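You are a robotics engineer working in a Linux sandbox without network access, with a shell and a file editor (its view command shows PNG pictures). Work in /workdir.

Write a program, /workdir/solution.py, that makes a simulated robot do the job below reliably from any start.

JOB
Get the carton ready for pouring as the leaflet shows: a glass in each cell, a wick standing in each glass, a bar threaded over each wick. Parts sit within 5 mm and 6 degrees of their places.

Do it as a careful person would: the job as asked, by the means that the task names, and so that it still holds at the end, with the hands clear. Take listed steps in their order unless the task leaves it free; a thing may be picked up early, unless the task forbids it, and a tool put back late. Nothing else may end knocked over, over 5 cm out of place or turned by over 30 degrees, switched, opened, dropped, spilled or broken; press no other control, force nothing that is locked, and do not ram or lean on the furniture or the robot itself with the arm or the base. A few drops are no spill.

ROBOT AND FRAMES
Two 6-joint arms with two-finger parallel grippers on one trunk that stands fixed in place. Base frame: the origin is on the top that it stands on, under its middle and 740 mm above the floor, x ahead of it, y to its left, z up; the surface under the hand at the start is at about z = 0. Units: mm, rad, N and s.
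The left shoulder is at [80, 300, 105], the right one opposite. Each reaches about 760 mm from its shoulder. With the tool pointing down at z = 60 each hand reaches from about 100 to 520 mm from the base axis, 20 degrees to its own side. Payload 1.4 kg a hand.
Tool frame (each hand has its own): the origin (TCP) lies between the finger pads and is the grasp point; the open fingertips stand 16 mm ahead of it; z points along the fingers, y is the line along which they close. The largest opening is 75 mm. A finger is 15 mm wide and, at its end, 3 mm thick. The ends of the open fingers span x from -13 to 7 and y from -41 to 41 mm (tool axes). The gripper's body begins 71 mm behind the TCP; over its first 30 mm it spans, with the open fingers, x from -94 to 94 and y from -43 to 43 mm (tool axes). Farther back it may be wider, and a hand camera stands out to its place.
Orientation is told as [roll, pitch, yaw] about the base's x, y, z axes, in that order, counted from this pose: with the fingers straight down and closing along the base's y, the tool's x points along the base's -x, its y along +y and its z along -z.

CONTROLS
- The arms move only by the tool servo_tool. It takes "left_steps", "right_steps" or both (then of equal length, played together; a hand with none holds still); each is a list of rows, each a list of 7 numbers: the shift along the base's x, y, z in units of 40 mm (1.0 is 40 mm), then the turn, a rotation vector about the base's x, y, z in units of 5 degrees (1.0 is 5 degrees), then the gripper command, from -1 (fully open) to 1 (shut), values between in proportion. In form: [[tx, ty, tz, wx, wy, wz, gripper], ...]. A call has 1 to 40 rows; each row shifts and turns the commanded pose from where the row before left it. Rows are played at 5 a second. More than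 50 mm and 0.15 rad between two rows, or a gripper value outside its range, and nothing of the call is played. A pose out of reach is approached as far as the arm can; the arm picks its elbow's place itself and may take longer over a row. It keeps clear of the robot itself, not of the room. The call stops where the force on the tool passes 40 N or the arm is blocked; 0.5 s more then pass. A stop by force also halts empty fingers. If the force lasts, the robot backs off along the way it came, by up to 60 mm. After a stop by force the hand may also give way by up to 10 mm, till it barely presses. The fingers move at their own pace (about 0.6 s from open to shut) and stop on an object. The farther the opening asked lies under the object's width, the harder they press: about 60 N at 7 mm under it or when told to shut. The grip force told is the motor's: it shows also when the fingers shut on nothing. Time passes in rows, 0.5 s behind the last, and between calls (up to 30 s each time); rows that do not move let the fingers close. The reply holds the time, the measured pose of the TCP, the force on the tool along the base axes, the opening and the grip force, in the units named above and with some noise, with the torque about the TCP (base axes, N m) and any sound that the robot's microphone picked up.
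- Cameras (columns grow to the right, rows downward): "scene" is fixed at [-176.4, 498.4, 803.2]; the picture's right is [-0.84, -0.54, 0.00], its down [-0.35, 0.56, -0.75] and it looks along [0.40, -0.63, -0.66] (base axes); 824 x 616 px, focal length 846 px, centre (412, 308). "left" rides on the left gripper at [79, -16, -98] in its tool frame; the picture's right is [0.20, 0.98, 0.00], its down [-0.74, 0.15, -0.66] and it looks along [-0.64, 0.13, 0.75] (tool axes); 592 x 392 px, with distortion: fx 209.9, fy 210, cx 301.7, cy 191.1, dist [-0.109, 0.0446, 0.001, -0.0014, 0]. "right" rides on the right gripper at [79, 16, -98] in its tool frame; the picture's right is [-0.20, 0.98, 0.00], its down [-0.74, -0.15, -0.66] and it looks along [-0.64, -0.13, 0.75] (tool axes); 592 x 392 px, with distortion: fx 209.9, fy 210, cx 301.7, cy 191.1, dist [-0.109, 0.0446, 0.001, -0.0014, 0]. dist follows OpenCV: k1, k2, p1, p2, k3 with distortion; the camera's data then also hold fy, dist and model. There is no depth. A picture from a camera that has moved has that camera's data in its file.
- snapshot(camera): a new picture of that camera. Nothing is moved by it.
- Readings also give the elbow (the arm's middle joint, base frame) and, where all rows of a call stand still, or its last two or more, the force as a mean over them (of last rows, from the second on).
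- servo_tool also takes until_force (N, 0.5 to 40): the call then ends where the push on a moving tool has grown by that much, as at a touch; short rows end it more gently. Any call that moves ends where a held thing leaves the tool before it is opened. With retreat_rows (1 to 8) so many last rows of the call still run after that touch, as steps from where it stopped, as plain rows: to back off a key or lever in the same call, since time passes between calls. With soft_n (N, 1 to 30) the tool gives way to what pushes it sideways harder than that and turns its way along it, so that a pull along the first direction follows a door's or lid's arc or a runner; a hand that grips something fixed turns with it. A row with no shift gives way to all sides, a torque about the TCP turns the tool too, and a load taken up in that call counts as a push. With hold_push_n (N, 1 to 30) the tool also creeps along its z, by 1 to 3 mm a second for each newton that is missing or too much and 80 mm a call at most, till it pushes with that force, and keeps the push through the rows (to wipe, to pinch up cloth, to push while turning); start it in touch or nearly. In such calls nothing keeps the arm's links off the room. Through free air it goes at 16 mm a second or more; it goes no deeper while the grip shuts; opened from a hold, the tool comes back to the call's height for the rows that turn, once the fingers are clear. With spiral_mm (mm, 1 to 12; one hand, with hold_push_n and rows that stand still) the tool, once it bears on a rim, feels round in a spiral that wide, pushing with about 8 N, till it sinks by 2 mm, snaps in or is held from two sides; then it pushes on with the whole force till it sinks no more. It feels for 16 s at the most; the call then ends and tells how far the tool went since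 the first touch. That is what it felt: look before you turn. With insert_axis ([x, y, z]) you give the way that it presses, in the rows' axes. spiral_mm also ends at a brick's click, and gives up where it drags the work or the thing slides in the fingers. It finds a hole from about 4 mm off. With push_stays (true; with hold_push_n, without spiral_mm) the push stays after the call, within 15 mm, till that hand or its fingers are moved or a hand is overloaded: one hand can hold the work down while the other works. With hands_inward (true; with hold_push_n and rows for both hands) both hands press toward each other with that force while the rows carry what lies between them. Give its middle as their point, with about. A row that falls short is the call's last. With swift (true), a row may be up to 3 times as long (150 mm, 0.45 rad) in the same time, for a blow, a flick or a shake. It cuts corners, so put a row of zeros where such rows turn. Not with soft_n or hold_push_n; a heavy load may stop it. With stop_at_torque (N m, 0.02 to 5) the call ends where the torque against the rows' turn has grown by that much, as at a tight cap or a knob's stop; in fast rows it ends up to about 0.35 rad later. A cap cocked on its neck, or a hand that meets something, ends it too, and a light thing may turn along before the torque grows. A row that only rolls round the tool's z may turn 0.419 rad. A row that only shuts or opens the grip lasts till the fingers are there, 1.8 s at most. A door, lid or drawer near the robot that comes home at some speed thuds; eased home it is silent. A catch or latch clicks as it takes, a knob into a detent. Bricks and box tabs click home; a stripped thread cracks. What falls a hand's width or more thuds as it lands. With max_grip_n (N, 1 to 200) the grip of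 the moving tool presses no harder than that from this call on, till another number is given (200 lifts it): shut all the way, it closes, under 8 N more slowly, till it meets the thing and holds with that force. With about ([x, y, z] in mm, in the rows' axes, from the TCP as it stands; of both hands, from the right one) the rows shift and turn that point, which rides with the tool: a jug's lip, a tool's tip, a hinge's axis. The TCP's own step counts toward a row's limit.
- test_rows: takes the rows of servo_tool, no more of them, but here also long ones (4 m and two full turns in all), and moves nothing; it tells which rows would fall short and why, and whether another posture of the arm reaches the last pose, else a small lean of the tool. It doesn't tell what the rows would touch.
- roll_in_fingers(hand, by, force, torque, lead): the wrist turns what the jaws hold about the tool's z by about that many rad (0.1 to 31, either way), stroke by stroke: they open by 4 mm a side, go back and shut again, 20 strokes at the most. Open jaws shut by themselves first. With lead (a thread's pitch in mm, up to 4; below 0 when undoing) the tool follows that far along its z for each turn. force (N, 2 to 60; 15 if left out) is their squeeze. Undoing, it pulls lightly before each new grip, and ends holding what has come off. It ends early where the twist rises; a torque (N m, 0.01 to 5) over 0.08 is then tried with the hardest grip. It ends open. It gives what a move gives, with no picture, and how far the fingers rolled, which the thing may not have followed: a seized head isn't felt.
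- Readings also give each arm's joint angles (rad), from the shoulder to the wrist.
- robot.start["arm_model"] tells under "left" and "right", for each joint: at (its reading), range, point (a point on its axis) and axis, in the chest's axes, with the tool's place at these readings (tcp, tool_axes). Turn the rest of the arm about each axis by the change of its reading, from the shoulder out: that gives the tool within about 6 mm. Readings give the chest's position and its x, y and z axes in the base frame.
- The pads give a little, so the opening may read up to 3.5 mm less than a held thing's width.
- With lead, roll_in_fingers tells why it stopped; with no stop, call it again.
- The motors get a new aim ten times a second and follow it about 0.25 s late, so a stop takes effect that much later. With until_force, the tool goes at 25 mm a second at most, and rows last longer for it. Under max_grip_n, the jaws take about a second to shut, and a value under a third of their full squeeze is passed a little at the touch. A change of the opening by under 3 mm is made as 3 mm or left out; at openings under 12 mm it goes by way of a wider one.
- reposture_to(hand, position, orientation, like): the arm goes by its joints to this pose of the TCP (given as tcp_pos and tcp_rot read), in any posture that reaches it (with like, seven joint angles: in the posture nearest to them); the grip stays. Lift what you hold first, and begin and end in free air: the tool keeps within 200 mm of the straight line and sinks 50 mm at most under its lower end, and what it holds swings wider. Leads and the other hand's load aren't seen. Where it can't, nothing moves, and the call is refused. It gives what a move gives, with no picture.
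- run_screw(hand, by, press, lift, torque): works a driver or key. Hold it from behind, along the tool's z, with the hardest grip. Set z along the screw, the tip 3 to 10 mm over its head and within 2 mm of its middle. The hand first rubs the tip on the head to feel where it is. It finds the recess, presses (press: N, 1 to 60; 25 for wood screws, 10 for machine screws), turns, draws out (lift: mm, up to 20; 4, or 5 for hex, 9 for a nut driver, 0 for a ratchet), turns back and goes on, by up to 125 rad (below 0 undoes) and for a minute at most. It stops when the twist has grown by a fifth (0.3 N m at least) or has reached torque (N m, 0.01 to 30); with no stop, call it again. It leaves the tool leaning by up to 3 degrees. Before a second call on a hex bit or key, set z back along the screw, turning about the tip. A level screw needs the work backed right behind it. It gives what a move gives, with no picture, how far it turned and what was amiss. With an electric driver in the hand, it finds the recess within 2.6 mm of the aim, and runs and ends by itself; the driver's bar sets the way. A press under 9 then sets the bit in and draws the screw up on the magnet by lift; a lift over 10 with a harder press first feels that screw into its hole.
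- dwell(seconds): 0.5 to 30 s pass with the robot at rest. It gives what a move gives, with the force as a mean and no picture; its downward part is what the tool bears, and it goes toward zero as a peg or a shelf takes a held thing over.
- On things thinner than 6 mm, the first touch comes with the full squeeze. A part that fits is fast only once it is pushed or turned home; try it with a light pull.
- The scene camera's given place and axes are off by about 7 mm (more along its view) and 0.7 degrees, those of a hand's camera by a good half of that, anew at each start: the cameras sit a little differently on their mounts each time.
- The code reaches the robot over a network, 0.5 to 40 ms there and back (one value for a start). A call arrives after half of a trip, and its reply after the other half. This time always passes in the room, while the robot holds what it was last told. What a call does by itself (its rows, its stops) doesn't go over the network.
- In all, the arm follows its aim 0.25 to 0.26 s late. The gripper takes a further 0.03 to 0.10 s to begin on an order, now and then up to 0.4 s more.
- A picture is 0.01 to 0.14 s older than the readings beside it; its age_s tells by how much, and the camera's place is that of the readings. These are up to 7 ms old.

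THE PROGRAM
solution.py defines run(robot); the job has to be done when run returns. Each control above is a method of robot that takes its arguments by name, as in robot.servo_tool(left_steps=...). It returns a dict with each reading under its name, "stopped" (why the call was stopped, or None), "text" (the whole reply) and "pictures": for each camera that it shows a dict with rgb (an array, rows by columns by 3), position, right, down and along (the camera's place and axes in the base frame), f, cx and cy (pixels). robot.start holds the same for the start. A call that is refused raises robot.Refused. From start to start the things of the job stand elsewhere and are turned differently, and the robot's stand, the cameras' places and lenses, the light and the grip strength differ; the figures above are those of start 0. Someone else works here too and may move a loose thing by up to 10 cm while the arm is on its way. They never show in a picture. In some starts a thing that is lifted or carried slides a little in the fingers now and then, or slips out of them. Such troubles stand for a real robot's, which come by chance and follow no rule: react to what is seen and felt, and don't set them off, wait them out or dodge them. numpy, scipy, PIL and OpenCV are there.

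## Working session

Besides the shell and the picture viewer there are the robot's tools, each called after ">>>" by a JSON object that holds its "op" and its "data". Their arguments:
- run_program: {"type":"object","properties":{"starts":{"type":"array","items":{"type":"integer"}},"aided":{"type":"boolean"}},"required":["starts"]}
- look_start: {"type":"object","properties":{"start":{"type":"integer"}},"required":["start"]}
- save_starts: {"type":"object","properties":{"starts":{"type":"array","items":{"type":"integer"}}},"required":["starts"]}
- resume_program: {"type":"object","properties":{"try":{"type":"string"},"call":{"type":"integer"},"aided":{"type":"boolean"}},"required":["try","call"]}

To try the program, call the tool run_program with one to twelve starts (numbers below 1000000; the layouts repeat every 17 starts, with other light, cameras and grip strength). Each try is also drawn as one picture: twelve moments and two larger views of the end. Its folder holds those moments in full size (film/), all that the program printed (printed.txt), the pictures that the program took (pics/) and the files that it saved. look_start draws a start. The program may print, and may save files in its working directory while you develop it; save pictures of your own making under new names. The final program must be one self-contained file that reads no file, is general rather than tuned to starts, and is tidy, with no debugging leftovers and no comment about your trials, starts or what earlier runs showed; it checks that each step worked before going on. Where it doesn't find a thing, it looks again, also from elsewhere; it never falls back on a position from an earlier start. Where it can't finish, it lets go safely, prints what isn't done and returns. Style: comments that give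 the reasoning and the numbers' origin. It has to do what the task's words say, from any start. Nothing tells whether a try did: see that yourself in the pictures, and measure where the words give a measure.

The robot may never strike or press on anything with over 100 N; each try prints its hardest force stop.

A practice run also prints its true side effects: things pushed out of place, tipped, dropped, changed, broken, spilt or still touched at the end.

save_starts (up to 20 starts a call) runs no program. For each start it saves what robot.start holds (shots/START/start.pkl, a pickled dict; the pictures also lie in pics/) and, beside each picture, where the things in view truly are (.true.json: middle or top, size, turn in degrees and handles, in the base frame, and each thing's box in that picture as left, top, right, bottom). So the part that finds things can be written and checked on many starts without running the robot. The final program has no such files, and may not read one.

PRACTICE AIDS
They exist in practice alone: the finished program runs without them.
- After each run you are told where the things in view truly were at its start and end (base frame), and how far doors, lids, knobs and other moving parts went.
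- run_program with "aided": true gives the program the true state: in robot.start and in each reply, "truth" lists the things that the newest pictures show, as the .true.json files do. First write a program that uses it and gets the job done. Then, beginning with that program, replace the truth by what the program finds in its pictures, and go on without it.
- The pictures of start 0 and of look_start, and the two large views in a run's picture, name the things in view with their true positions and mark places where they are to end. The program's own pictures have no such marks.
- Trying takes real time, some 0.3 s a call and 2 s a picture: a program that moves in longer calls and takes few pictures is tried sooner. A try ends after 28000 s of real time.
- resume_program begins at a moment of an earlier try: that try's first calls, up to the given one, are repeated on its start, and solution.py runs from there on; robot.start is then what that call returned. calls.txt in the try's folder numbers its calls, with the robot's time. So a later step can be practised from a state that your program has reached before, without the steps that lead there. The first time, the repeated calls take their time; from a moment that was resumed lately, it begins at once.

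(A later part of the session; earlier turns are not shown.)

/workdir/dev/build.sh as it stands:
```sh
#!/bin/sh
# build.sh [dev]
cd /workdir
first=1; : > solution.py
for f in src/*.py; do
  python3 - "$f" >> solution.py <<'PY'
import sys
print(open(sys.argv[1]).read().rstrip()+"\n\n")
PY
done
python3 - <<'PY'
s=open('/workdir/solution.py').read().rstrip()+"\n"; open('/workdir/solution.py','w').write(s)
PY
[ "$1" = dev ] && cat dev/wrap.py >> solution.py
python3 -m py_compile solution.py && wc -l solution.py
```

```bash
cd /workdir && cp -r src dev/src_032 && dev/build.sh && awk 'length>120' solution.py | wc -l; python3 -m pyflakes solution.py 2>&1 | head; grep -n -i -E "trial|start [0-9]|debug|truth|inject|open\(|pickle" solution.py; tail -15 solution.py
```

```text
2164 solution.py
0
python3.13: No module named pyflakes
            print("The carton is ready.")


def run(robot):
    job = None
    try:
        job = Job(robot)
        job.work()
    except Exception as trouble:
        # Whatever has gone wrong, the hands still have to let go and get clear.
        print("Giving up:", trouble)
    if job:
        job.finish()
    else:
        print("Not done: nothing has been moved.")
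```

>>> {"op": "run_program", "data": {"starts": [5000,5001,5002,5003,5004,5005], "aided": false}}

```text
start 5000: the program ran to its end; ended at 767 s after 535 calls; force stops 0; side effects: none; picture: runs/032_start5000/film.png
truly, at the start (base frame, mm): petal glass middle [307.0, 159.0, 43.0], turned -54.0 degrees; long wick middle [275.0, -415.0, 59.0], turned -90.0 degrees; centring bar middle [275.0, -515.0, 28.0], turned -90.0 degrees; petal glass middle [263.0, -29.0, 43.0], turned -115.0 degrees; long wick middle [335.0, -415.0, 59.0], turned -90.0 degrees; centring bar middle [335.0, -515.0, 28.0], turned -90.0 degrees; petal glass middle [402.0, 127.0, 43.0], turned -130.0 degrees; long wick middle [395.0, -415.0, 59.0], turned -90.0 degrees; centring bar middle [395.0, -515.0, 28.0], turned -90.0 degrees; petal glass middle [463.0, -79.0, 43.0], turned 75.0 degrees; long wick middle [455.0, -415.0, 59.0], turned -90.0 degrees; centring bar middle [455.0, -515.0, 28.0], turned -90.0 degrees; pouring carton middle [365.0, -220.0, 30.0], turned -90.0 degrees; dark grey work board middle [365.0, -220.0, 14.0], turned -90.0 degrees
truly, at the end (base frame, mm): petal glass middle [365.0, -189.0, 46.0], turned 45.0 degrees; long wick middle [365.0, -251.0, 69.0], turned -65.0 degrees; centring bar middle [366.0, -313.0, 79.0], turned 0.0 degrees; petal glass middle [366.0, -312.0, 46.0], turned 180.0 degrees; long wick middle [365.0, -189.0, 69.0], turned -44.0 degrees; centring bar middle [365.0, -251.0, 79.0], turned 0.0 degrees; petal glass middle [365.0, -126.0, 46.0], turned 180.0 degrees; long wick middle [366.0, -313.0, 69.0], turned -67.0 degrees; centring bar middle [366.0, -190.0, 79.0], turned 0.0 degrees; petal glass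 middle [364.0, -250.0, 46.0], turned 45.0 degrees; long wick middle [365.0, -126.0, 69.0], turned -57.0 degrees; centring bar middle [365.0, -127.0, 79.0], turned 0.0 degrees; pouring carton middle [365.0, -220.0, 29.0], turned -90.0 degrees; dark grey work board middle [365.0, -220.0, 14.0], turned -90.0 degrees; wicking leaflet middle [635.0, -220.0, 133.0], turned -90.0 degrees
A step failed: the glass is not where it should be
The carton is ready.

start 5001: the program ran to its end; ended at 819 s after 589 calls; force stops 0; side effects: none; picture: runs/032_start5001/film.png
truly, at the start (base frame, mm): petal glass middle [258.0, 211.0, 21.0], turned 172.0 degrees; long wick middle [275.0, -415.0, 59.0], turned -90.0 degrees; centring bar middle [275.0, -515.0, 28.0], turned -90.0 degrees; petal glass middle [266.0, -89.0, 43.0], turned 87.0 degrees; long wick middle [335.0, -415.0, 59.0], turned -90.0 degrees; centring bar middle [335.0, -515.0, 28.0], turned -90.0 degrees; petal glass middle [496.0, 122.0, 43.0], turned 104.0 degrees; long wick middle [395.0, -415.0, 59.0], turned -90.0 degrees; centring bar middle [395.0, -515.0, 28.0], turned -90.0 degrees; petal glass middle [364.0, -10.0, 43.0], turned -58.0 degrees; long wick middle [455.0, -415.0, 59.0], turned -90.0 degrees; centring bar middle [455.0, -515.0, 28.0], turned -90.0 degrees; pouring carton middle [365.0, -220.0, 30.0], turned -90.0 degrees; dark grey work board middle [365.0, -220.0, 14.0], turned -90.0 degrees
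truly, at the end (base frame, mm): petal glass middle [365.0, -188.0, 46.0], turned 45.0 degrees; long wick middle [365.0, -312.0, 69.0], turned -67.0 degrees; centring bar middle [365.0, -313.0, 79.0], turned 0.0 degrees; petal glass middle [365.0, -251.0, 46.0], turned -135.0 degrees; long wick middle [366.0, -251.0, 69.0], turned -69.0 degrees; centring bar middle [365.0, -251.0, 79.0], turned 0.0 degrees; petal glass middle [365.0, -127.0, 46.0], turned 90.0 degrees; long wick middle [364.0, -189.0, 69.0], turned -52.0 degrees; centring bar middle [365.0, -189.0, 79.0], turned 0.0 degrees; petal glass middle [365.0, -312.0, 46.0], turned 90.0 degrees; long wick middle [366.0, -128.0, 69.0], turned -43.0 degrees; centring bar middle [365.0, -128.0, 79.0], turned 0.0 degrees; pouring carton middle [365.0, -220.0, 30.0], turned -90.0 degrees; dark grey work board middle [365.0, -220.0, 14.0], turned -90.0 degrees; wicking leaflet middle [637.0, -199.0, 133.0], turned -90.0 degrees
The carton is ready.

start 5002: the program ran to its end; ended at 686 s after 497 calls; force stops 0; side effects: none; picture: runs/032_start5002/film.png
truly, at the start (base frame, mm): petal glass middle [285.0, 36.0, 43.0], turned -14.0 degrees; long wick middle [225.0, -365.0, 59.0], turned -90.0 degrees; centring bar middle [225.0, -465.0, 28.0], turned -90.0 degrees; petal glass middle [195.0, -89.0, 43.0], turned 178.0 degrees; long wick middle [285.0, -365.0, 59.0], turned -90.0 degrees; centring bar middle [285.0, -465.0, 28.0], turned -90.0 degrees; petal glass middle [330.0, 141.0, 43.0], turned 62.0 degrees; long wick middle [345.0, -365.0, 59.0], turned -90.0 degrees; centring bar middle [345.0, -465.0, 28.0], turned -90.0 degrees; petal glass middle [396.0, -157.0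, 43.0], turned -164.0 degrees; long wick middle [405.0, -365.0, 59.0], turned -90.0 degrees; centring bar middle [405.0, -465.0, 28.0], turned -90.0 degrees; pouring carton middle [315.0, -170.0, 30.0], turned -90.0 degrees; dark grey work board middle [315.0, -170.0, 14.0], turned -90.0 degrees
truly, at the end (base frame, mm): petal glass middle [315.0, -201.0, 46.0], turned 45.0 degrees; long wick middle [314.0, -263.0, 69.0], turned -55.0 degrees; centring bar middle [314.0, -263.0, 79.0], turned 0.0 degrees; petal glass middle [315.0, -263.0, 46.0], turned 135.0 degrees; long wick middle [314.0, -139.0, 69.0], turned -42.0 degrees; centring bar middle [315.0, -140.0, 79.0], turned 0.0 degrees; petal glass middle [315.0, -77.0, 46.0], turned 45.0 degrees; long wick middle [316.0, -202.0, 69.0], turned -57.0 degrees; centring bar middle [315.0, -201.0, 79.0], turned 0.0 degrees; petal glass middle [314.0, -139.0, 46.0], turned -90.0 degrees; long wick middle [315.0, -77.0, 69.0], turned -32.0 degrees; centring bar middle [316.0, -77.0, 79.0], turned 0.0 degrees; pouring carton middle [315.0, -170.0, 30.0], turned -90.0 degrees; dark grey work board middle [315.0, -170.0, 14.0], turned -90.0 degrees; wicking leaflet middle [585.0, -170.0, 133.0], turned -90.0 degrees
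The carton is ready.

start 5003: the program ran to its end; ended at 763 s after 556 calls; force stops 0; side effects: none; picture: runs/032_start5003/film.png
truly, at the start (base frame, mm): petal glass middle [279.0, -1.0, 43.0], turned -43.0 degrees; long wick middle [275.0, -365.0, 59.0], turned -90.0 degrees; centring bar middle [275.0, -465.0, 28.0], turned -90.0 degrees; petal glass middle [285.0, -127.0, 43.0], turned 138.0 degrees; long wick middle [335.0, -365.0, 59.0], turned -90.0 degrees; centring bar middle [335.0, -465.0, 28.0], turned -90.0 degrees; petal glass middle [407.0, 89.0, 43.0], turned -145.0 degrees; long wick middle [395.0, -365.0, 59.0], turned -90.0 degrees; centring bar middle [395.0, -465.0, 28.0], turned -90.0 degrees; petal glass middle [499.0, -13.0, 43.0], turned -91.0 degrees; long wick middle [455.0, -365.0, 59.0], turned -90.0 degrees; centring bar middle [455.0, -465.0, 28.0], turned -90.0 degrees; pouring carton middle [365.0, -170.0, 30.0], turned -90.0 degrees; dark grey work board middle [365.0, -170.0, 14.0], turned -90.0 degrees
truly, at the end (base frame, mm): petal glass middle [365.0, -200.0, 46.0], turned -90.0 degrees; long wick middle [365.0, -265.0, 69.0], turned -81.0 degrees; centring bar middle [365.0, -200.0, 79.0], turned 0.0 degrees; petal glass middle [365.0, -264.0, 46.0], turned 45.0 degrees; long wick middle [365.0, -200.0, 69.0], turned -54.0 degrees; centring bar middle [365.0, -264.0, 79.0], turned 0.0 degrees; petal glass middle [365.0, -77.0, 46.0], turned 45.0 degrees; long wick middle [366.0, -139.0, 69.0], turned -50.0 degrees; centring bar middle [365.0, -138.0, 79.0], turned 0.0 degrees; petal glass middle [366.0, -138.0, 46.0], turned -135.0 degrees; long wick middle [365.0, -77.0, 69.0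], turned -47.0 degrees; centring bar middle [365.0, -78.0, 79.0], turned 0.0 degrees; pouring carton middle [365.0, -170.0, 30.0], turned -90.0 degrees; dark grey work board middle [365.0, -170.0, 14.0], turned -90.0 degrees; wicking leaflet middle [635.0, -170.0, 133.0], turned -90.0 degrees
A step failed: the glass is not where it should be
The carton is ready.

start 5004: the program ran to its end; ended at 766 s after 525 calls; force stops 0; side effects: none; picture: runs/032_start5004/film.png
truly, at the start (base frame, mm): petal glass middle [222.0, 173.0, 43.0], turned 135.0 degrees; long wick middle [275.0, -365.0, 59.0], turned -90.0 degrees; centring bar middle [275.0, -465.0, 28.0], turned -90.0 degrees; petal glass middle [306.0, 14.0, 43.0], turned 128.0 degrees; long wick middle [335.0, -365.0, 59.0], turned -90.0 degrees; centring bar middle [335.0, -465.0, 28.0], turned -90.0 degrees; petal glass middle [483.0, 148.0, 43.0], turned -166.0 degrees; long wick middle [395.0, -365.0, 59.0], turned -90.0 degrees; centring bar middle [395.0, -465.0, 28.0], turned -90.0 degrees; petal glass middle [494.0, -210.0, 43.0], turned 99.0 degrees; long wick middle [455.0, -365.0, 59.0], turned -90.0 degrees; centring bar middle [455.0, -465.0, 28.0], turned -90.0 degrees; pouring carton middle [365.0, -170.0, 30.0], turned -90.0 degrees; dark grey work board middle [365.0, -170.0, 14.0], turned -90.0 degrees
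truly, at the end (base frame, mm): petal glass middle [366.0, -139.0, 46.0], turned -91.0 degrees; long wick middle [365.0, -262.0, 69.0], turned -62.0 degrees; centring bar middle [365.0, -263.0, 79.0], turned 0.0 degrees; petal glass middle [365.0, -200.0, 46.0], turned -180.0 degrees; long wick middle [365.0, -201.0, 69.0], turned -60.0 degrees; centring bar middle [366.0, -201.0, 79.0], turned 0.0 degrees; petal glass middle [365.0, -77.0, 46.0], turned 135.0 degrees; long wick middle [366.0, -138.0, 69.0], turned -42.0 degrees; centring bar middle [365.0, -139.0, 79.0], turned 0.0 degrees; petal glass middle [365.0, -262.0, 46.0], turned 90.0 degrees; long wick middle [365.0, -76.0, 69.0], turned -45.0 degrees; centring bar middle [365.0, -77.0, 79.0], turned 0.0 degrees; pouring carton middle [365.0, -170.0, 30.0], turned -90.0 degrees; dark grey work board middle [365.0, -170.0, 14.0], turned -90.0 degrees; wicking leaflet middle [635.0, -170.0, 133.0], turned -90.0 degrees
The carton is ready.

start 5005: the program ran to its end; ended at 761 s after 567 calls; force stops 0; side effects: none; picture: runs/032_start5005/film.png
truly, at the start (base frame, mm): petal glass middle [326.0, 209.0, 43.0], turned -61.0 degrees; long wick middle [275.0, -315.0, 59.0], turned -90.0 degrees; centring bar middle [275.0, -415.0, 28.0], turned -90.0 degrees; petal glass middle [286.0, 70.0, 43.0], turned 62.0 degrees; long wick middle [335.0, -315.0, 59.0], turned -90.0 degrees; centring bar middle [335.0, -415.0, 28.0], turned -90.0 degrees; petal glass middle [506.0, 190.0, 43.0], turned -15.0 degrees; long wick middle [395.0, -315.0, 59.0], turned -90.0 degrees; centring bar middle [395.0, -415.0, 28.0], turned -90.0 degrees; petal glass middle [440.0, -164.0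, 43.0], turned 161.0 degrees; long wick middle [455.0, -315.0, 59.0], turned -90.0 degrees; centring bar middle [455.0, -415.0, 28.0], turned -90.0 degrees; pouring carton middle [365.0, -120.0, 30.0], turned -90.0 degrees; dark grey work board middle [365.0, -120.0, 14.0], turned -90.0 degrees; wicking leaflet middle [642.0, -101.0, 133.0], turned -90.0 degrees
truly, at the end (base frame, mm): petal glass middle [365.0, -27.0, 46.0], turned -135.0 degrees; long wick middle [365.0, -213.0, 69.0], turned -66.0 degrees; centring bar middle [365.0, -213.0, 79.0], turned 0.0 degrees; petal glass middle [365.0, -151.0, 46.0], turned 90.0 degrees; long wick middle [365.0, -151.0, 69.0], turned -48.0 degrees; centring bar middle [365.0, -151.0, 79.0], turned 0.0 degrees; petal glass middle [366.0, -89.0, 46.0], turned -90.0 degrees; long wick middle [365.0, -89.0, 69.0], turned -49.0 degrees; centring bar middle [366.0, -89.0, 79.0], turned 0.0 degrees; petal glass middle [366.0, -213.0, 46.0], turned -135.0 degrees; long wick middle [366.0, -28.0, 69.0], turned -33.0 degrees; centring bar middle [365.0, -27.0, 79.0], turned 1.0 degrees; pouring carton middle [365.0, -120.0, 30.0], turned -90.0 degrees; dark grey work board middle [365.0, -120.0, 14.0], turned -90.0 degrees
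A step failed: the glass is not where it should be
The carton is ready.
```

View /workdir/runs/032_start5001/film.png

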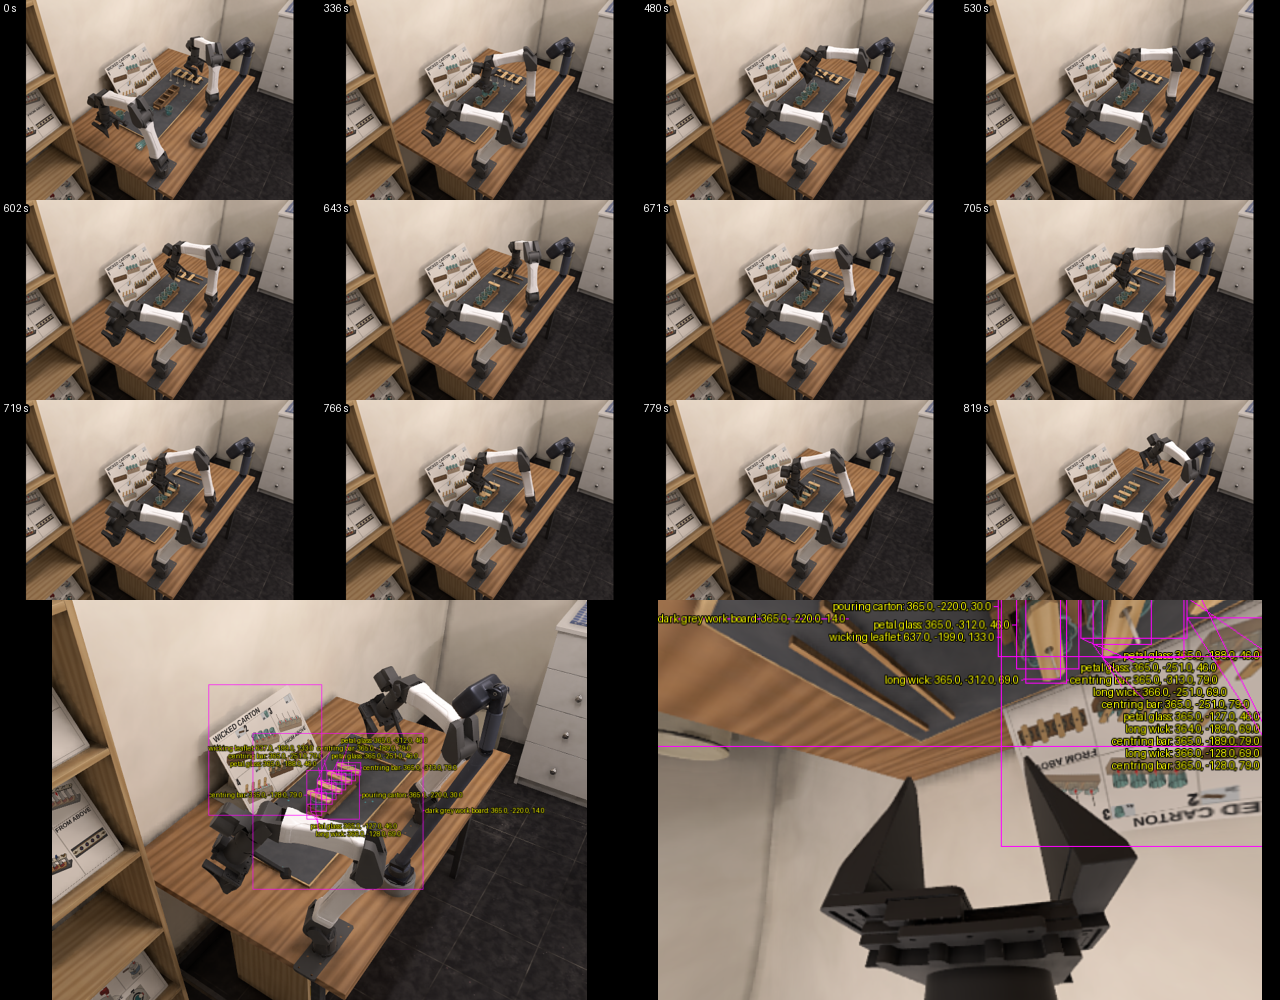

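```bash
cd /workdir && ls runs/032_start5001 runs/032_start5001/film && ls runs/032_start5001/pics | tail -8
```

```text
runs/032_start5001:
calls.txt
film
film.png
pics
printed.txt
solution.py

runs/032_start5001/film:
00_0s.png
01_336s.png
02_480s.png
03_530s.png
04_602s.png
05_643s.png
06_671s.png
07_705s.png
08_719s.png
09_766s.png
10_779s.png
11_819s.png
609_right.json
609_right.png
611_right.json
611_right.png
613_right.json
613_right.png
614_scene.json
614_scene.png
```

>>> {"op": "run_program", "data": {"starts": [5006,5007,5008,5009,5010,5011], "aided": false}}

```text
start 5006: the program ran to its end; ended at 945 s after 654 calls; force stops 0; side effects: none; picture: runs/033_start5006/film.png
truly, at the start (base frame, mm): petal glass middle [173.0, 37.0, 43.0], turned 74.0 degrees; long wick middle [225.0, -415.0, 59.0], turned -90.0 degrees; centring bar middle [225.0, -515.0, 28.0], turned -90.0 degrees; petal glass middle [229.0, -46.0, 43.0], turned 9.0 degrees; long wick middle [285.0, -415.0, 59.0], turned -90.0 degrees; centring bar middle [285.0, -515.0, 28.0], turned -90.0 degrees; petal glass middle [384.0, 144.0, 43.0], turned -75.0 degrees; long wick middle [345.0, -415.0, 59.0], turned -90.0 degrees; centring bar middle [345.0, -515.0, 28.0], turned -90.0 degrees; petal glass middle [396.0, -243.0, 43.0], turned 126.0 degrees; long wick middle [405.0, -415.0, 59.0], turned -90.0 degrees; centring bar middle [405.0, -515.0, 28.0], turned -90.0 degrees; pouring carton middle [315.0, -220.0, 30.0], turned -90.0 degrees; dark grey work board middle [315.0, -220.0, 14.0], turned -90.0 degrees
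truly, at the end (base frame, mm): petal glass middle [315.0, -126.0, 46.0], turned 90.0 degrees; long wick middle [315.0, -314.0, 69.0], turned -44.0 degrees; centring bar middle [315.0, -251.0, 79.0], turned 0.0 degrees; petal glass middle [316.0, -189.0, 46.0], turned -45.0 degrees; long wick middle [314.0, -251.0, 69.0], turned -66.0 degrees; centring bar middle [315.0, -189.0, 79.0], turned 0.0 degrees; petal glass middle [316.0, -251.0, 46.0], turned -180.0 degrees; long wick middle [315.0, -127.0, 69.0], turned -24.0 degrees; centring bar middle [315.0, -127.0, 79.0], turned 0.0 degrees; petal glass middle [315.0, -313.0, 46.0], turned 44.0 degrees; long wick middle [316.0, -190.0, 69.0], turned -52.0 degrees; centring bar middle [314.0, -313.0, 79.0], turned 0.0 degrees; pouring carton middle [315.0, -220.0, 30.0], turned -90.0 degrees; dark grey work board middle [315.0, -220.0, 14.0], turned -90.0 degrees; wicking leaflet middle [589.0, -233.0, 133.0], turned -89.0 degrees
A step failed: the glass is not where it should be
A step failed: the wick is not seen in the fingers
The carton is ready.

start 5007: the program ran to its end; ended at 742 s after 552 calls; force stops 0; side effects: none; picture: runs/033_start5007/film.png
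truly, at the start (base frame, mm): petal glass middle [331.0, 175.0, 43.0], turned -126.0 degrees; long wick middle [275.0, -265.0, 59.0], turned -90.0 degrees; centring bar middle [275.0, -365.0, 28.0], turned -90.0 degrees; petal glass middle [235.0, -149.0, 43.0], turned -85.0 degrees; long wick middle [335.0, -265.0, 59.0], turned -90.0 degrees; centring bar middle [335.0, -365.0, 28.0], turned -90.0 degrees; petal glass middle [403.0, 277.0, 43.0], turned -98.0 degrees; long wick middle [395.0, -265.0, 59.0], turned -90.0 degrees; centring bar middle [395.0, -365.0, 28.0], turned -90.0 degrees; petal glass middle [447.0, 125.0, 43.0], turned 172.0 degrees; long wick middle [455.0, -265.0, 59.0], turned -90.0 degrees; centring bar middle [455.0, -365.0, 28.0], turned -90.0 degrees; pouring carton middle [365.0, -70.0, 30.0], turned -90.0 degrees; dark grey work board middle [365.0, -70.0, 14.0], turned -90.0 degrees; wicking leaflet middle [635.0, -70.0, 133.0], turned -90.0 degrees
truly, at the end (base frame, mm): petal glass middle [365.0, 23.0, 46.0], turned 179.0 degrees; long wick middle [365.0, -163.0, 69.0], turned -79.0 degrees; centring bar middle [365.0, -162.0, 79.0], turned 0.0 degrees; petal glass middle [365.0, -162.0, 46.0], turned -45.0 degrees; long wick middle [365.0, -101.0, 69.0], turned -80.0 degrees; centring bar middle [366.0, -101.0, 79.0], turned 0.0 degrees; petal glass middle [365.0, -101.0, 46.0], turned 180.0 degrees; long wick middle [366.0, -40.0, 69.0], turned -52.0 degrees; centring bar middle [365.0, -39.0, 79.0], turned 1.0 degrees; petal glass middle [365.0, -38.0, 46.0], turned 90.0 degrees; long wick middle [365.0, 24.0, 69.0], turned -61.0 degrees; centring bar middle [365.0, 23.0, 79.0], turned 0.0 degrees; pouring carton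 middle [365.0, -70.0, 30.0], turned -90.0 degrees; dark grey work board middle [365.0, -70.0, 14.0], turned -90.0 degrees
The carton is ready.

start 5008: the program ran to its end; ended at 762 s after 516 calls; force stops 0; side effects: none; picture: runs/033_start5008/film.png
truly, at the start (base frame, mm): petal glass middle [264.0, -38.0, 43.0], turned 47.0 degrees; long wick middle [275.0, -415.0, 59.0], turned -90.0 degrees; centring bar middle [275.0, -515.0, 28.0], turned -90.0 degrees; petal glass middle [220.0, 51.0, 43.0], turned 109.0 degrees; long wick middle [335.0, -415.0, 59.0], turned -90.0 degrees; centring bar middle [335.0, -515.0, 28.0], turned -90.0 degrees; petal glass middle [500.0, 121.0, 43.0], turned 125.0 degrees; long wick middle [395.0, -415.0, 59.0], turned -90.0 degrees; centring bar middle [395.0, -515.0, 28.0], turned -90.0 degrees; petal glass middle [491.0, -43.0, 43.0], turned -74.0 degrees; long wick middle [455.0, -415.0, 59.0], turned -90.0 degrees; centring bar middle [455.0, -515.0, 28.0], turned -90.0 degrees; pouring carton middle [365.0, -220.0, 30.0], turned -90.0 degrees; dark grey work board middle [365.0, -220.0, 14.0], turned -90.0 degrees
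truly, at the end (base frame, mm): petal glass middle [366.0, -312.0, 46.0], turned 0.0 degrees; long wick middle [365.0, -251.0, 69.0], turned -53.0 degrees; centring bar middle [366.0, -252.0, 79.0], turned 0.0 degrees; petal glass middle [366.0, -251.0, 46.0], turned 0.0 degrees; long wick middle [364.0, -189.0, 69.0], turned -50.0 degrees; centring bar middle [365.0, -189.0, 79.0], turned 0.0 degrees; petal glass middle [367.0, -129.0, 46.0], turned 45.0 degrees; long wick middle [366.0, -313.0, 69.0], turned -75.0 degrees; centring bar middle [366.0, -313.0, 79.0], turned 0.0 degrees; petal glass middle [365.0, -189.0, 46.0], turned 45.0 degrees; long wick middle [366.0, -128.0, 69.0], turned -57.0 degrees; centring bar middle [366.0, -127.0, 79.0], turned 0.0 degrees; pouring carton middle [365.0, -220.0, 30.0], turned -90.0 degrees; dark grey work board middle [365.0, -220.0, 14.0], turned -90.0 degrees; wicking leaflet middle [635.0, -220.0, 133.0], turned -90.0 degrees
A step failed: the glass is not where it should be
The carton is ready.

start 5009: the program ran to its end; ended at 974 s after 642 calls; force stops 0; side effects: none; picture: runs/033_start5009/film.png
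truly, at the start (base frame, mm): petal glass middle [160.0, 45.0, 43.0], turned -34.0 degrees; long wick middle [225.0, -415.0, 59.0], turned -90.0 degrees; centring bar middle [225.0, -515.0, 28.0], turned -90.0 degrees; petal glass middle [189.0, -94.0, 43.0], turned 32.0 degrees; long wick middle [285.0, -415.0, 59.0], turned -90.0 degrees; centring bar middle [285.0, -515.0, 28.0], turned -90.0 degrees; petal glass middle [535.0, 40.0, 21.0], turned -93.0 degrees; long wick middle [345.0, -415.0, 59.0], turned -90.0 degrees; centring bar middle [345.0, -515.0, 28.0], turned -90.0 degrees; petal glass middle [395.0, -328.0, 43.0], turned -142.0 degrees; long wick middle [405.0, -415.0, 59.0], turned -90.0 degrees; centring bar middle [405.0, -515.0, 28.0], turned -90.0 degrees; pouring carton middle [315.0, -220.0, 30.0], turned -90.0 degrees; dark grey work board middle [315.0, -220.0, 14.0], turned -90.0 degrees
truly, at the end (base frame, mm): petal glass middle [315.0, -190.0, 46.0], turned 0.0 degrees; long wick middle [316.0, -189.0, 69.0], turned -34.0 degrees; centring bar middle [316.0, -251.0, 79.0], turned 0.0 degrees; petal glass middle [316.0, -314.0, 46.0], turned -45.0 degrees; long wick middle [315.0, -251.0, 69.0], turned -59.0 degrees; centring bar middle [316.0, -314.0, 79.0], turned 0.0 degrees; petal glass middle [316.0, -251.0, 46.0], turned -135.0 degrees; long wick middle [315.0, -314.0, 69.0], turned -79.0 degrees; centring bar middle [315.0, -188.0, 79.0], turned 0.0 degrees; petal glass middle [316.0, -127.0, 46.0], turned -45.0 degrees; long wick middle [315.0, -127.0, 69.0], turned -43.0 degrees; centring bar middle [316.0, -126.0, 79.0], turned 0.0 degrees; pouring carton middle [315.0, -220.0, 30.0], turned -90.0 degrees; dark grey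 work board middle [315.0, -220.0, 14.0], turned -90.0 degrees; wicking leaflet middle [593.0, -238.0, 133.0], turned -90.0 degrees
The carton is ready.

start 5010: the program ran to its end; ended at 743 s after 519 calls; force stops 0; side effects: none; picture: runs/033_start5010/film.png
truly, at the start (base frame, mm): petal glass middle [226.0, 187.0, 43.0], turned 150.0 degrees; long wick middle [275.0, -315.0, 59.0], turned -90.0 degrees; centring bar middle [275.0, -415.0, 28.0], turned -90.0 degrees; petal glass middle [266.0, -92.0, 43.0], turned 178.0 degrees; long wick middle [335.0, -315.0, 59.0], turned -90.0 degrees; centring bar middle [335.0, -415.0, 28.0], turned -90.0 degrees; petal glass middle [503.0, 184.0, 43.0], turned -166.0 degrees; long wick middle [395.0, -315.0, 59.0], turned -90.0 degrees; centring bar middle [395.0, -415.0, 28.0], turned -90.0 degrees; petal glass middle [444.0, -164.0, 43.0], turned 33.0 degrees; long wick middle [455.0, -315.0, 59.0], turned -90.0 degrees; centring bar middle [455.0, -415.0, 28.0], turned -90.0 degrees; pouring carton middle [365.0, -120.0, 30.0], turned -90.0 degrees; dark grey work board middle [365.0, -120.0, 14.0], turned -90.0 degrees; wicking leaflet middle [638.0, -129.0, 133.0], turned -90.0 degrees
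truly, at the end (base frame, mm): petal glass middle [365.0, -27.0, 46.0], turned 44.0 degrees; long wick middle [364.0, -151.0, 69.0], turned -56.0 degrees; centring bar middle [365.0, -213.0, 79.0], turned 0.0 degrees; petal glass middle [365.0, -212.0, 46.0], turned -45.0 degrees; long wick middle [365.0, -212.0, 69.0], turned -79.0 degrees; centring bar middle [364.0, -151.0, 79.0], turned -1.0 degrees; petal glass middle [366.0, -90.0, 46.0], turned 134.0 degrees; long wick middle [366.0, -90.0, 69.0], turned -46.0 degrees; centring bar middle [365.0, -89.0, 79.0], turned 0.0 degrees; petal glass middle [364.0, -151.0, 46.0], turned 135.0 degrees; long wick middle [365.0, -27.0, 69.0], turned -43.0 degrees; centring bar middle [365.0, -26.0, 79.0], turned 0.0 degrees; pouring carton middle [365.0, -120.0, 30.0], turned -90.0 degrees; dark grey work board middle [365.0, -120.0, 14.0], turned -90.0 degrees; wicking leaflet middle [638.0, -129.0, 133.0], turned -90.0 degrees
The carton is ready.

start 5011: the program ran to its end; ended at 842 s after 578 calls; force stops 0; side effects: none; picture: runs/033_start5011/film.png
truly, at the start (base frame, mm): petal glass middle [152.0, 5.0, 21.0], turned 150.0 degrees; long wick middle [275.0, -315.0, 59.0], turned -90.0 degrees; centring bar middle [275.0, -415.0, 28.0], turned -90.0 degrees; petal glass middle [249.0, -79.0, 43.0], turned 163.0 degrees; long wick middle [335.0, -315.0, 59.0], turned -90.0 degrees; centring bar middle [335.0, -415.0, 28.0], turned -90.0 degrees; petal glass middle [449.0, 180.0, 43.0], turned -109.0 degrees; long wick middle [395.0, -315.0, 59.0], turned -90.0 degrees; centring bar middle [395.0, -415.0, 28.0], turned -90.0 degrees; petal glass middle [466.0, 17.0, 43.0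], turned 151.0 degrees; long wick middle [455.0, -315.0, 59.0], turned -90.0 degrees; centring bar middle [455.0, -415.0, 28.0], turned -90.0 degrees; pouring carton middle [365.0, -120.0, 30.0], turned -90.0 degrees; dark grey work board middle [365.0, -120.0, 14.0], turned -90.0 degrees; wicking leaflet middle [640.0, -138.0, 133.0], turned -89.0 degrees
truly, at the end (base frame, mm): petal glass middle [366.0, -151.0, 46.0], turned 45.0 degrees; long wick middle [365.0, -214.0, 69.0], turned -68.0 degrees; centring bar middle [365.0, -215.0, 79.0], turned 0.0 degrees; petal glass middle [365.0, -213.0, 46.0], turned -136.0 degrees; long wick middle [365.0, -151.0, 69.0], turned -66.0 degrees; centring bar middle [366.0, -152.0, 79.0], turned 0.0 degrees; petal glass middle [365.0, -90.0, 46.0], turned -180.0 degrees; long wick middle [365.0, -90.0, 69.0], turned -43.0 degrees; centring bar middle [365.0, -89.0, 79.0], turned 0.0 degrees; petal glass middle [366.0, -26.0, 46.0], turned 135.0 degrees; long wick middle [366.0, -26.0, 69.0], turned -54.0 degrees; centring bar middle [365.0, -27.0, 79.0], turned 0.0 degrees; pouring carton middle [365.0, -120.0, 30.0], turned -90.0 degrees; dark grey work board middle [365.0, -120.0, 14.0], turned -90.0 degrees; wicking leaflet middle [640.0, -138.0, 133.0], turned -89.0 degrees
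The carton is ready.
```

```bash
cd /workdir && wc -l runs/033_start5006/calls.txt && sed -n 1,5p runs/033_start5006/calls.txt && cat dev/mont.py && grep -n -i -E "thud|sound|left the|slip|stopp" runs/03[23]_start50*/calls.txt | head -20
```

```text
654 runs/033_start5006/calls.txt
1 4.4 s servo_tool
2 8.0 s servo_tool
3 8.0 s snapshot
4 10.4 s servo_tool
5 10.4 s snapshot
import sys,cv2,numpy as np
def mont(files,out,cols=3,scale=1.0,rot=False):
    ims=[]
    for f in files:
        im=cv2.imread(f) if isinstance(f,str) else f.copy()
        if rot: im=im[::-1,::-1].copy()
        if scale!=1: im=cv2.resize(im,None,fx=scale,fy=scale,interpolation=cv2.INTER_CUBIC if scale>1 else cv2.INTER_AREA)
        if isinstance(f,str): cv2.putText(im,f.split('/')[-1][:-4],(4,14),0,0.5,(0,255,255),1)
        ims.append(im)
    h=max(i.shape[0] for i in ims); w=max(i.shape[1] for i in ims)
    rows=(len(ims)+cols-1)//cols
    M=np.zeros((rows*h,cols*w,3),np.uint8)
    for k,i in enumerate(ims): M[k//cols*h:k//cols*h+i.shape[0],k%cols*w:k%cols*w+i.shape[1]]=i
    cv2.imwrite(out,M)
def loadlog(path):
    import pickle
    f=open(path,'rb'); L=[]
    while True:
        try: x=pickle.load(f)
        except (EOFError,pickle.UnpicklingError): return L
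        L+=x if isinstance(x,list) else [x]
if __name__=='__main__':
    mont(sys.argv[4:],sys.argv[1],int(sys.argv[2]),float(sys.argv[3]))
```

>>> {"op": "run_program", "data": {"starts": [5012,5013,5014,5015,5016], "aided": false}}

```text
start 5012: the program ran to its end; ended at 868 s after 565 calls; force stops 0; side effects: none; picture: runs/034_start5012/film.png
truly, at the start (base frame, mm): petal glass middle [201.0, 35.0, 43.0], turned 103.0 degrees; long wick middle [225.0, -415.0, 59.0], turned -90.0 degrees; centring bar middle [225.0, -515.0, 28.0], turned -90.0 degrees; petal glass middle [198.0, -114.0, 43.0], turned -67.0 degrees; long wick middle [285.0, -415.0, 59.0], turned -90.0 degrees; centring bar middle [285.0, -515.0, 28.0], turned -90.0 degrees; petal glass middle [339.0, 228.0, 21.0], turned -6.0 degrees; long wick middle [345.0, -415.0, 59.0], turned -90.0 degrees; centring bar middle [345.0, -515.0, 28.0], turned -90.0 degrees; petal glass middle [399.0, -27.0, 43.0], turned 101.0 degrees; long wick middle [405.0, -415.0, 59.0], turned -90.0 degrees; centring bar middle [405.0, -515.0, 28.0], turned -90.0 degrees; pouring carton middle [315.0, -220.0, 30.0], turned -90.0 degrees; dark grey work board middle [315.0, -220.0, 14.0], turned -90.0 degrees; wicking leaflet middle [585.0, -220.0, 133.0], turned -90.0 degrees
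truly, at the end (base frame, mm): petal glass middle [315.0, -127.0, 46.0], turned 135.0 degrees; long wick middle [313.0, -313.0, 69.0], turned -62.0 degrees; centring bar middle [314.0, -313.0, 79.0], turned 0.0 degrees; petal glass middle [314.0, -313.0, 46.0], turned -45.0 degrees; long wick middle [315.0, -251.0, 69.0], turned -59.0 degrees; centring bar middle [315.0, -252.0, 79.0], turned 0.0 degrees; petal glass middle [315.0, -190.0, 46.0], turned -90.0 degrees; long wick middle [315.0, -189.0, 69.0], turned -59.0 degrees; centring bar middle [315.0, -128.0, 79.0], turned 0.0 degrees; petal glass middle [315.0, -252.0, 46.0], turned -134.0 degrees; centring bar middle [315.0, -190.0, 79.0], turned 0.0 degrees; pouring carton middle [315.0, -220.0, 30.0], turned -90.0 degrees; dark grey work board middle [315.0, -220.0, 14.0], turned -90.0 degrees; wicking leaflet middle [585.0, -220.0, 133.0], turned -90.0 degrees
A step failed: the glass is not where it should be
The carton is ready.

start 5013: the program ran to its end; ended at 778 s after 546 calls; force stops 0; side effects: none; picture: runs/034_start5013/film.png
truly, at the start (base frame, mm): petal glass middle [339.0, 198.0, 43.0], turned -64.0 degrees; long wick middle [275.0, -315.0, 59.0], turned -90.0 degrees; centring bar middle [275.0, -415.0, 28.0], turned -90.0 degrees; petal glass middle [209.0, -190.0, 43.0], turned 16.0 degrees; long wick middle [335.0, -315.0, 59.0], turned -90.0 degrees; centring bar middle [335.0, -415.0, 28.0], turned -90.0 degrees; petal glass middle [505.0, 232.0, 43.0], turned 49.0 degrees; long wick middle [395.0, -315.0, 59.0], turned -90.0 degrees; centring bar middle [395.0, -415.0, 28.0], turned -90.0 degrees; petal glass middle [477.0, -47.0, 43.0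], turned 170.0 degrees; long wick middle [455.0, -315.0, 59.0], turned -90.0 degrees; centring bar middle [455.0, -415.0, 28.0], turned -90.0 degrees; pouring carton middle [365.0, -120.0, 30.0], turned -90.0 degrees; dark grey work board middle [365.0, -120.0, 14.0], turned -90.0 degrees; wicking leaflet middle [635.0, -120.0, 133.0], turned -90.0 degrees
truly, at the end (base frame, mm): petal glass middle [365.0, -26.0, 46.0], turned -45.0 degrees; long wick middle [365.0, -213.0, 69.0], turned -75.0 degrees; centring bar middle [365.0, -213.0, 79.0], turned 0.0 degrees; petal glass middle [365.0, -212.0, 46.0], turned 90.0 degrees; long wick middle [364.0, -152.0, 69.0], turned -65.0 degrees; centring bar middle [365.0, -151.0, 79.0], turned 0.0 degrees; petal glass middle [366.0, -89.0, 46.0], turned -45.0 degrees; long wick middle [365.0, -88.0, 69.0], turned -51.0 degrees; centring bar middle [365.0, -89.0, 79.0], turned -1.0 degrees; petal glass middle [364.0, -152.0, 46.0], turned -45.0 degrees; long wick middle [364.0, -26.0, 69.0], turned -49.0 degrees; centring bar middle [365.0, -27.0, 79.0], turned 0.0 degrees; pouring carton middle [365.0, -120.0, 29.0], turned -90.0 degrees; dark grey work board middle [365.0, -120.0, 14.0], turned -90.0 degrees; wicking leaflet middle [635.0, -120.0, 133.0], turned -90.0 degrees
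The carton is ready.

start 5014: the program ran to its end; ended at 1228 s after 817 calls; force stops 0; side effects: none; picture: runs/034_start5014/film.png
truly, at the start (base frame, mm): petal glass middle [133.0, 18.0, 21.0], turned -90.0 degrees; long wick middle [275.0, -315.0, 59.0], turned -90.0 degrees; centring bar middle [275.0, -415.0, 28.0], turned -90.0 degrees; petal glass middle [284.0, 40.0, 43.0], turned -130.0 degrees; long wick middle [335.0, -315.0, 59.0], turned -90.0 degrees; centring bar middle [335.0, -415.0, 28.0], turned -90.0 degrees; petal glass middle [373.0, 229.0, 43.0], turned 62.0 degrees; long wick middle [395.0, -315.0, 59.0], turned -90.0 degrees; centring bar middle [395.0, -415.0, 28.0], turned -90.0 degrees; petal glass middle [471.0, -168.0, 43.0], turned -106.0 degrees; long wick middle [455.0, -315.0, 59.0], turned -90.0 degrees; centring bar middle [455.0, -415.0, 28.0], turned -90.0 degrees; pouring carton middle [365.0, -120.0, 30.0], turned -90.0 degrees; dark grey work board middle [365.0, -120.0, 14.0], turned -90.0 degrees; wicking leaflet middle [635.0, -120.0, 133.0], turned -90.0 degrees
truly, at the end (base frame, mm): petal glass middle [364.0, -90.0, 46.0], turned 45.0 degrees; long wick middle [364.0, -212.0, 69.0], turned -72.0 degrees; centring bar middle [365.0, -212.0, 79.0], turned 0.0 degrees; petal glass middle [365.0, -213.0, 46.0], turned -90.0 degrees; long wick middle [364.0, -90.0, 69.0], turned -43.0 degrees; centring bar middle [365.0, -151.0, 79.0], turned 0.0 degrees; petal glass middle [366.0, -27.0, 46.0], turned -136.0 degrees; long wick middle [365.0, -151.0, 69.0], turned -61.0 degrees; centring bar middle [364.0, -91.0, 79.0], turned 0.0 degrees; petal glass middle [365.0, -151.0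, 46.0], turned -134.0 degrees; long wick middle [366.0, -28.0, 69.0], turned -42.0 degrees; centring bar middle [366.0, -28.0, 79.0], turned 0.0 degrees; pouring carton middle [365.0, -120.0, 30.0], turned -90.0 degrees; dark grey work board middle [365.0, -120.0, 14.0], turned -90.0 degrees; wicking leaflet middle [635.0, -120.0, 133.0], turned -90.0 degrees
A step failed: the fingers missed the wick
The carton is ready.

start 5015: the program ran to its end; ended at 707 s after 514 calls; force stops 0; side effects: none; picture: runs/034_start5015/film.png
truly, at the start (base frame, mm): petal glass middle [248.0, 32.0, 43.0], turned -2.0 degrees; long wick middle [225.0, -365.0, 59.0], turned -90.0 degrees; centring bar middle [225.0, -465.0, 28.0], turned -90.0 degrees; petal glass middle [156.0, 25.0, 43.0], turned 49.0 degrees; long wick middle [285.0, -365.0, 59.0], turned -90.0 degrees; centring bar middle [285.0, -465.0, 28.0], turned -90.0 degrees; petal glass middle [313.0, 172.0, 43.0], turned 80.0 degrees; long wick middle [345.0, -365.0, 59.0], turned -90.0 degrees; centring bar middle [345.0, -465.0, 28.0], turned -90.0 degrees; petal glass middle [410.0, -97.0, 43.0], turned -88.0 degrees; long wick middle [405.0, -365.0, 59.0], turned -90.0 degrees; centring bar middle [405.0, -465.0, 28.0], turned -90.0 degrees; pouring carton middle [315.0, -170.0, 30.0], turned -90.0 degrees; dark grey work board middle [315.0, -170.0, 14.0], turned -90.0 degrees; wicking leaflet middle [590.0, -198.0, 133.0], turned -90.0 degrees
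truly, at the end (base frame, mm): petal glass middle [316.0, -139.0, 46.0], turned 44.0 degrees; long wick middle [315.0, -201.0, 69.0], turned -56.0 degrees; centring bar middle [314.0, -263.0, 79.0], turned 0.0 degrees; petal glass middle [315.0, -263.0, 46.0], turned -46.0 degrees; long wick middle [315.0, -75.0, 69.0], turned -27.0 degrees; centring bar middle [315.0, -202.0, 79.0], turned 0.0 degrees; petal glass middle [316.0, -75.0, 46.0], turned 91.0 degrees; long wick middle [314.0, -263.0, 69.0], turned -58.0 degrees; centring bar middle [315.0, -138.0, 79.0], turned 0.0 degrees; petal glass middle [315.0, -202.0, 46.0], turned -45.0 degrees; long wick middle [316.0, -139.0, 69.0], turned -57.0 degrees; centring bar middle [315.0, -74.0, 79.0], turned 0.0 degrees; pouring carton middle [315.0, -170.0, 30.0], turned -90.0 degrees; dark grey work board middle [315.0, -170.0, 14.0], turned -90.0 degrees; wicking leaflet middle [590.0, -198.0, 133.0], turned -90.0 degrees
The carton is ready.

start 5016: the program ran to its end; ended at 894 s after 591 calls; force stops 0; side effects: none; picture: runs/034_start5016/film.png
truly, at the start (base frame, mm): petal glass middle [219.0, 134.0, 43.0], turned 166.0 degrees; long wick middle [275.0, -315.0, 59.0], turned -90.0 degrees; centring bar middle [275.0, -415.0, 28.0], turned -90.0 degrees; petal glass middle [278.0, -164.0, 43.0], turned -120.0 degrees; long wick middle [335.0, -315.0, 59.0], turned -90.0 degrees; centring bar middle [335.0, -415.0, 28.0], turned -90.0 degrees; petal glass middle [389.0, 207.0, 43.0], turned 160.0 degrees; long wick middle [395.0, -315.0, 59.0], turned -90.0 degrees; centring bar middle [395.0, -415.0, 28.0], turned -90.0 degrees; petal glass middle [494.0, -183.0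, 43.0], turned -73.0 degrees; long wick middle [455.0, -315.0, 59.0], turned -90.0 degrees; centring bar middle [455.0, -415.0, 28.0], turned -90.0 degrees; pouring carton middle [365.0, -120.0, 30.0], turned -90.0 degrees; dark grey work board middle [365.0, -120.0, 14.0], turned -90.0 degrees; wicking leaflet middle [640.0, -129.0, 133.0], turned -91.0 degrees
truly, at the end (base frame, mm): petal glass middle [365.0, -89.0, 46.0], turned 90.0 degrees; long wick middle [365.0, -213.0, 69.0], turned -70.0 degrees; centring bar middle [364.0, -213.0, 79.0], turned 0.0 degrees; petal glass middle [364.0, -212.0, 46.0], turned -45.0 degrees; long wick middle [365.0, -151.0, 69.0], turned -74.0 degrees; centring bar middle [366.0, -152.0, 79.0], turned 0.0 degrees; petal glass middle [365.0, -27.0, 46.0], turned -45.0 degrees; long wick middle [364.0, -89.0, 69.0], turned -68.0 degrees; centring bar middle [365.0, -89.0, 79.0], turned 0.0 degrees; petal glass middle [366.0, -151.0, 46.0], turned 90.0 degrees; long wick middle [365.0, -26.0, 69.0], turned -45.0 degrees; centring bar middle [365.0, -26.0, 79.0], turned 0.0 degrees; pouring carton middle [365.0, -120.0, 30.0], turned -90.0 degrees; dark grey work board middle [365.0, -120.0, 14.0], turned -90.0 degrees; wicking leaflet middle [640.0, -129.0, 133.0], turned -91.0 degrees
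A step failed: the right arm stopped in row 8 (right hand): the held thing left the tool; the commanded pose is now the measured one
A step failed: the wick is not where it should be
The carton is ready.
```

```bash
cd /workdir && export OMP_NUM_THREADS=1 && f=$(ls runs/034_start5012/pics/*_right.png | tail -6) && python3 dev/mont.py /tmp/m5012.png 3 1 $f && for s in 033_start5006 034_start5014 034_start5016; do echo $s; ls runs/$s/pics/*.png | wc -l; awk '{if (NR>1 && $2-p>8) print $0, "gap", $2-p; p=$2}' runs/$s/calls.txt | tr '\n' ';'; echo; done
```

```text
033_start5006
327
16 34.2 s servo_tool gap 8.7;18 45.1 s servo_tool gap 10.9;36 105.7 s servo_tool gap 25.4;156 274.0 s servo_tool gap 8.7;169 296.1 s servo_tool gap 9.3;200 342.4 s servo_tool gap 12.9;452 646.0 s servo_tool gap 11.8;453 654.9 s servo_tool gap 8.9;467 679.1 s servo_tool gap 9.2;507 733.9 s servo_tool gap 9.1;551 796.2 s servo_tool gap 10;616 881.4 s servo_tool gap 8.3;654 944.7 s servo_tool gap 15.3;
034_start5014
420
18 40.8 s servo_tool gap 9.2;36 97.5 s servo_tool gap 25.7;123 206.0 s servo_tool gap 9.4;150 240.1 s servo_tool gap 11.2;162 268.9 s servo_tool gap 11.3;202 322.8 s servo_tool gap 10;213 342.6 s servo_tool gap 8.3;437 633.2 s servo_tool gap 8.7;492 709.3 s servo_tool gap 8.9;580 825.6 s servo_tool gap 9.7;631 894.0 s servo_tool gap 8.1;634 914.2 s servo_tool gap 20.1;700 991.0 s servo_tool gap 8.1;703 1002.3 s servo_tool gap 11.2;724 1054.5 s servo_tool gap 15.9;742 1092.6 s servo_tool gap 9.4;769 1158.7 s servo_tool gap 12.5;817 1228.1 s servo_tool gap 12.3;
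034_start5016
294
18 38.4 s servo_tool gap 8.5;36 84.7 s servo_tool gap 18.4;80 143.5 s servo_tool gap 9.9;105 175.3 s servo_tool gap 8.6;154 254.6 s servo_tool gap 9.4;194 319.1 s servo_tool gap 13.8;366 532.0 s servo_tool gap 9.4;368 541.4 s servo_tool gap 8.7;397 594.2 s servo_tool gap 8.4;446 681.1 s servo_tool gap 14.2;448 690.5 s servo_tool gap 8.7;460 710.6 s servo_tool gap 8.7;550 826.4 s servo_tool gap 8.9;591 894.2 s servo_tool gap 17.8;
```

View /tmp/m5012.png

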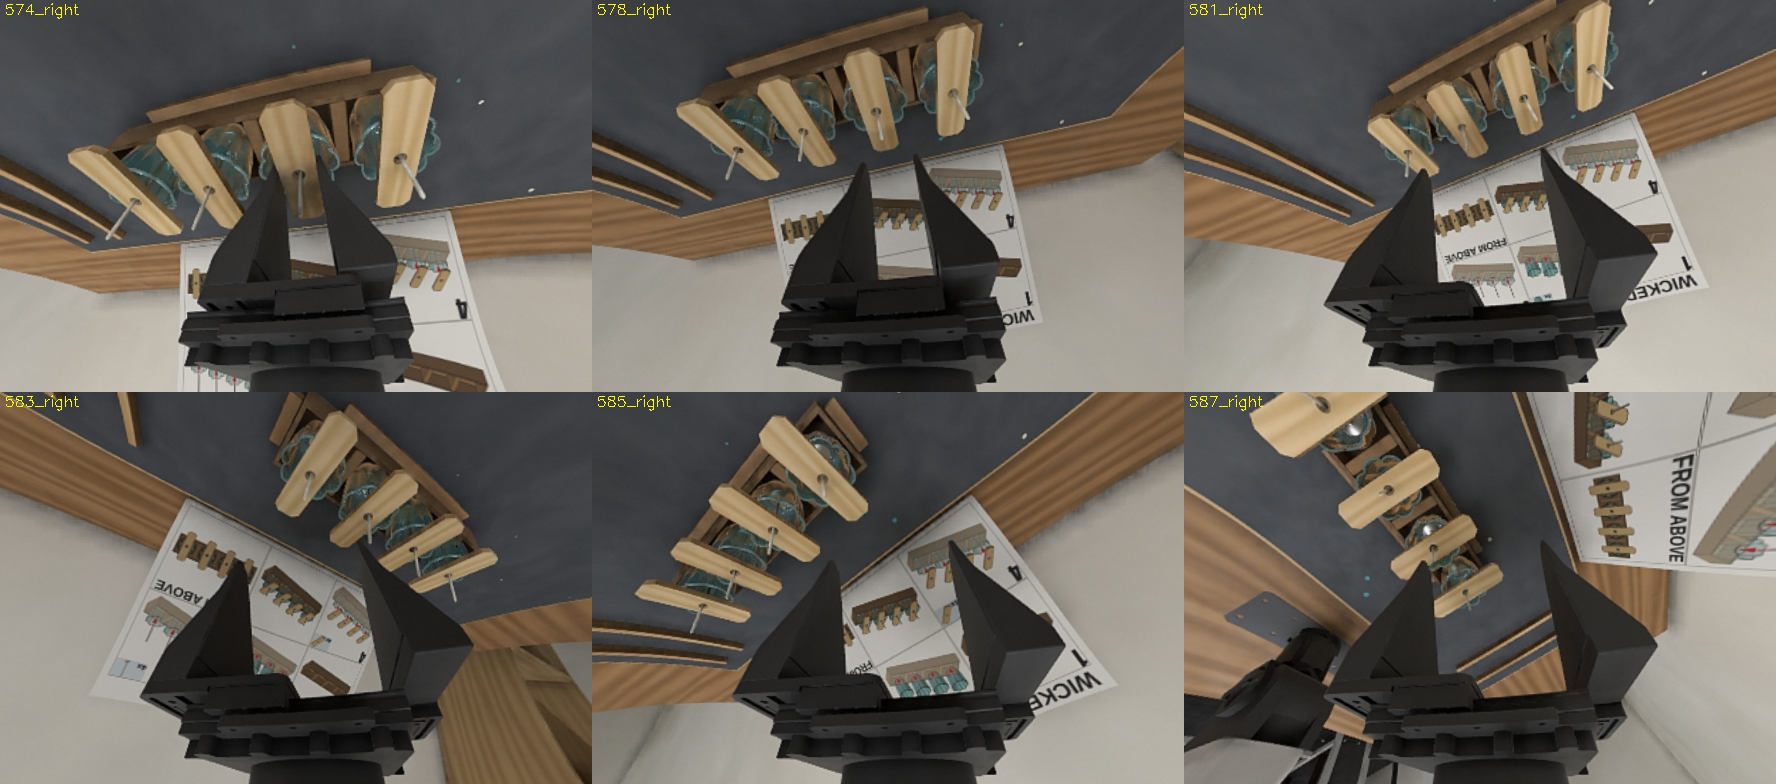

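```bash
cd /workdir && export OMP_NUM_THREADS=1 && f=$(ls runs/034_start5014/pics/*_right.png runs/034_start5014/pics/*_left.png | sort | awk 'NR>20 && NR%6==0') && python3 dev/mont.py /tmp/m5014.png 7 0.46 $f; echo $f | wc -w
```

```text
42
```

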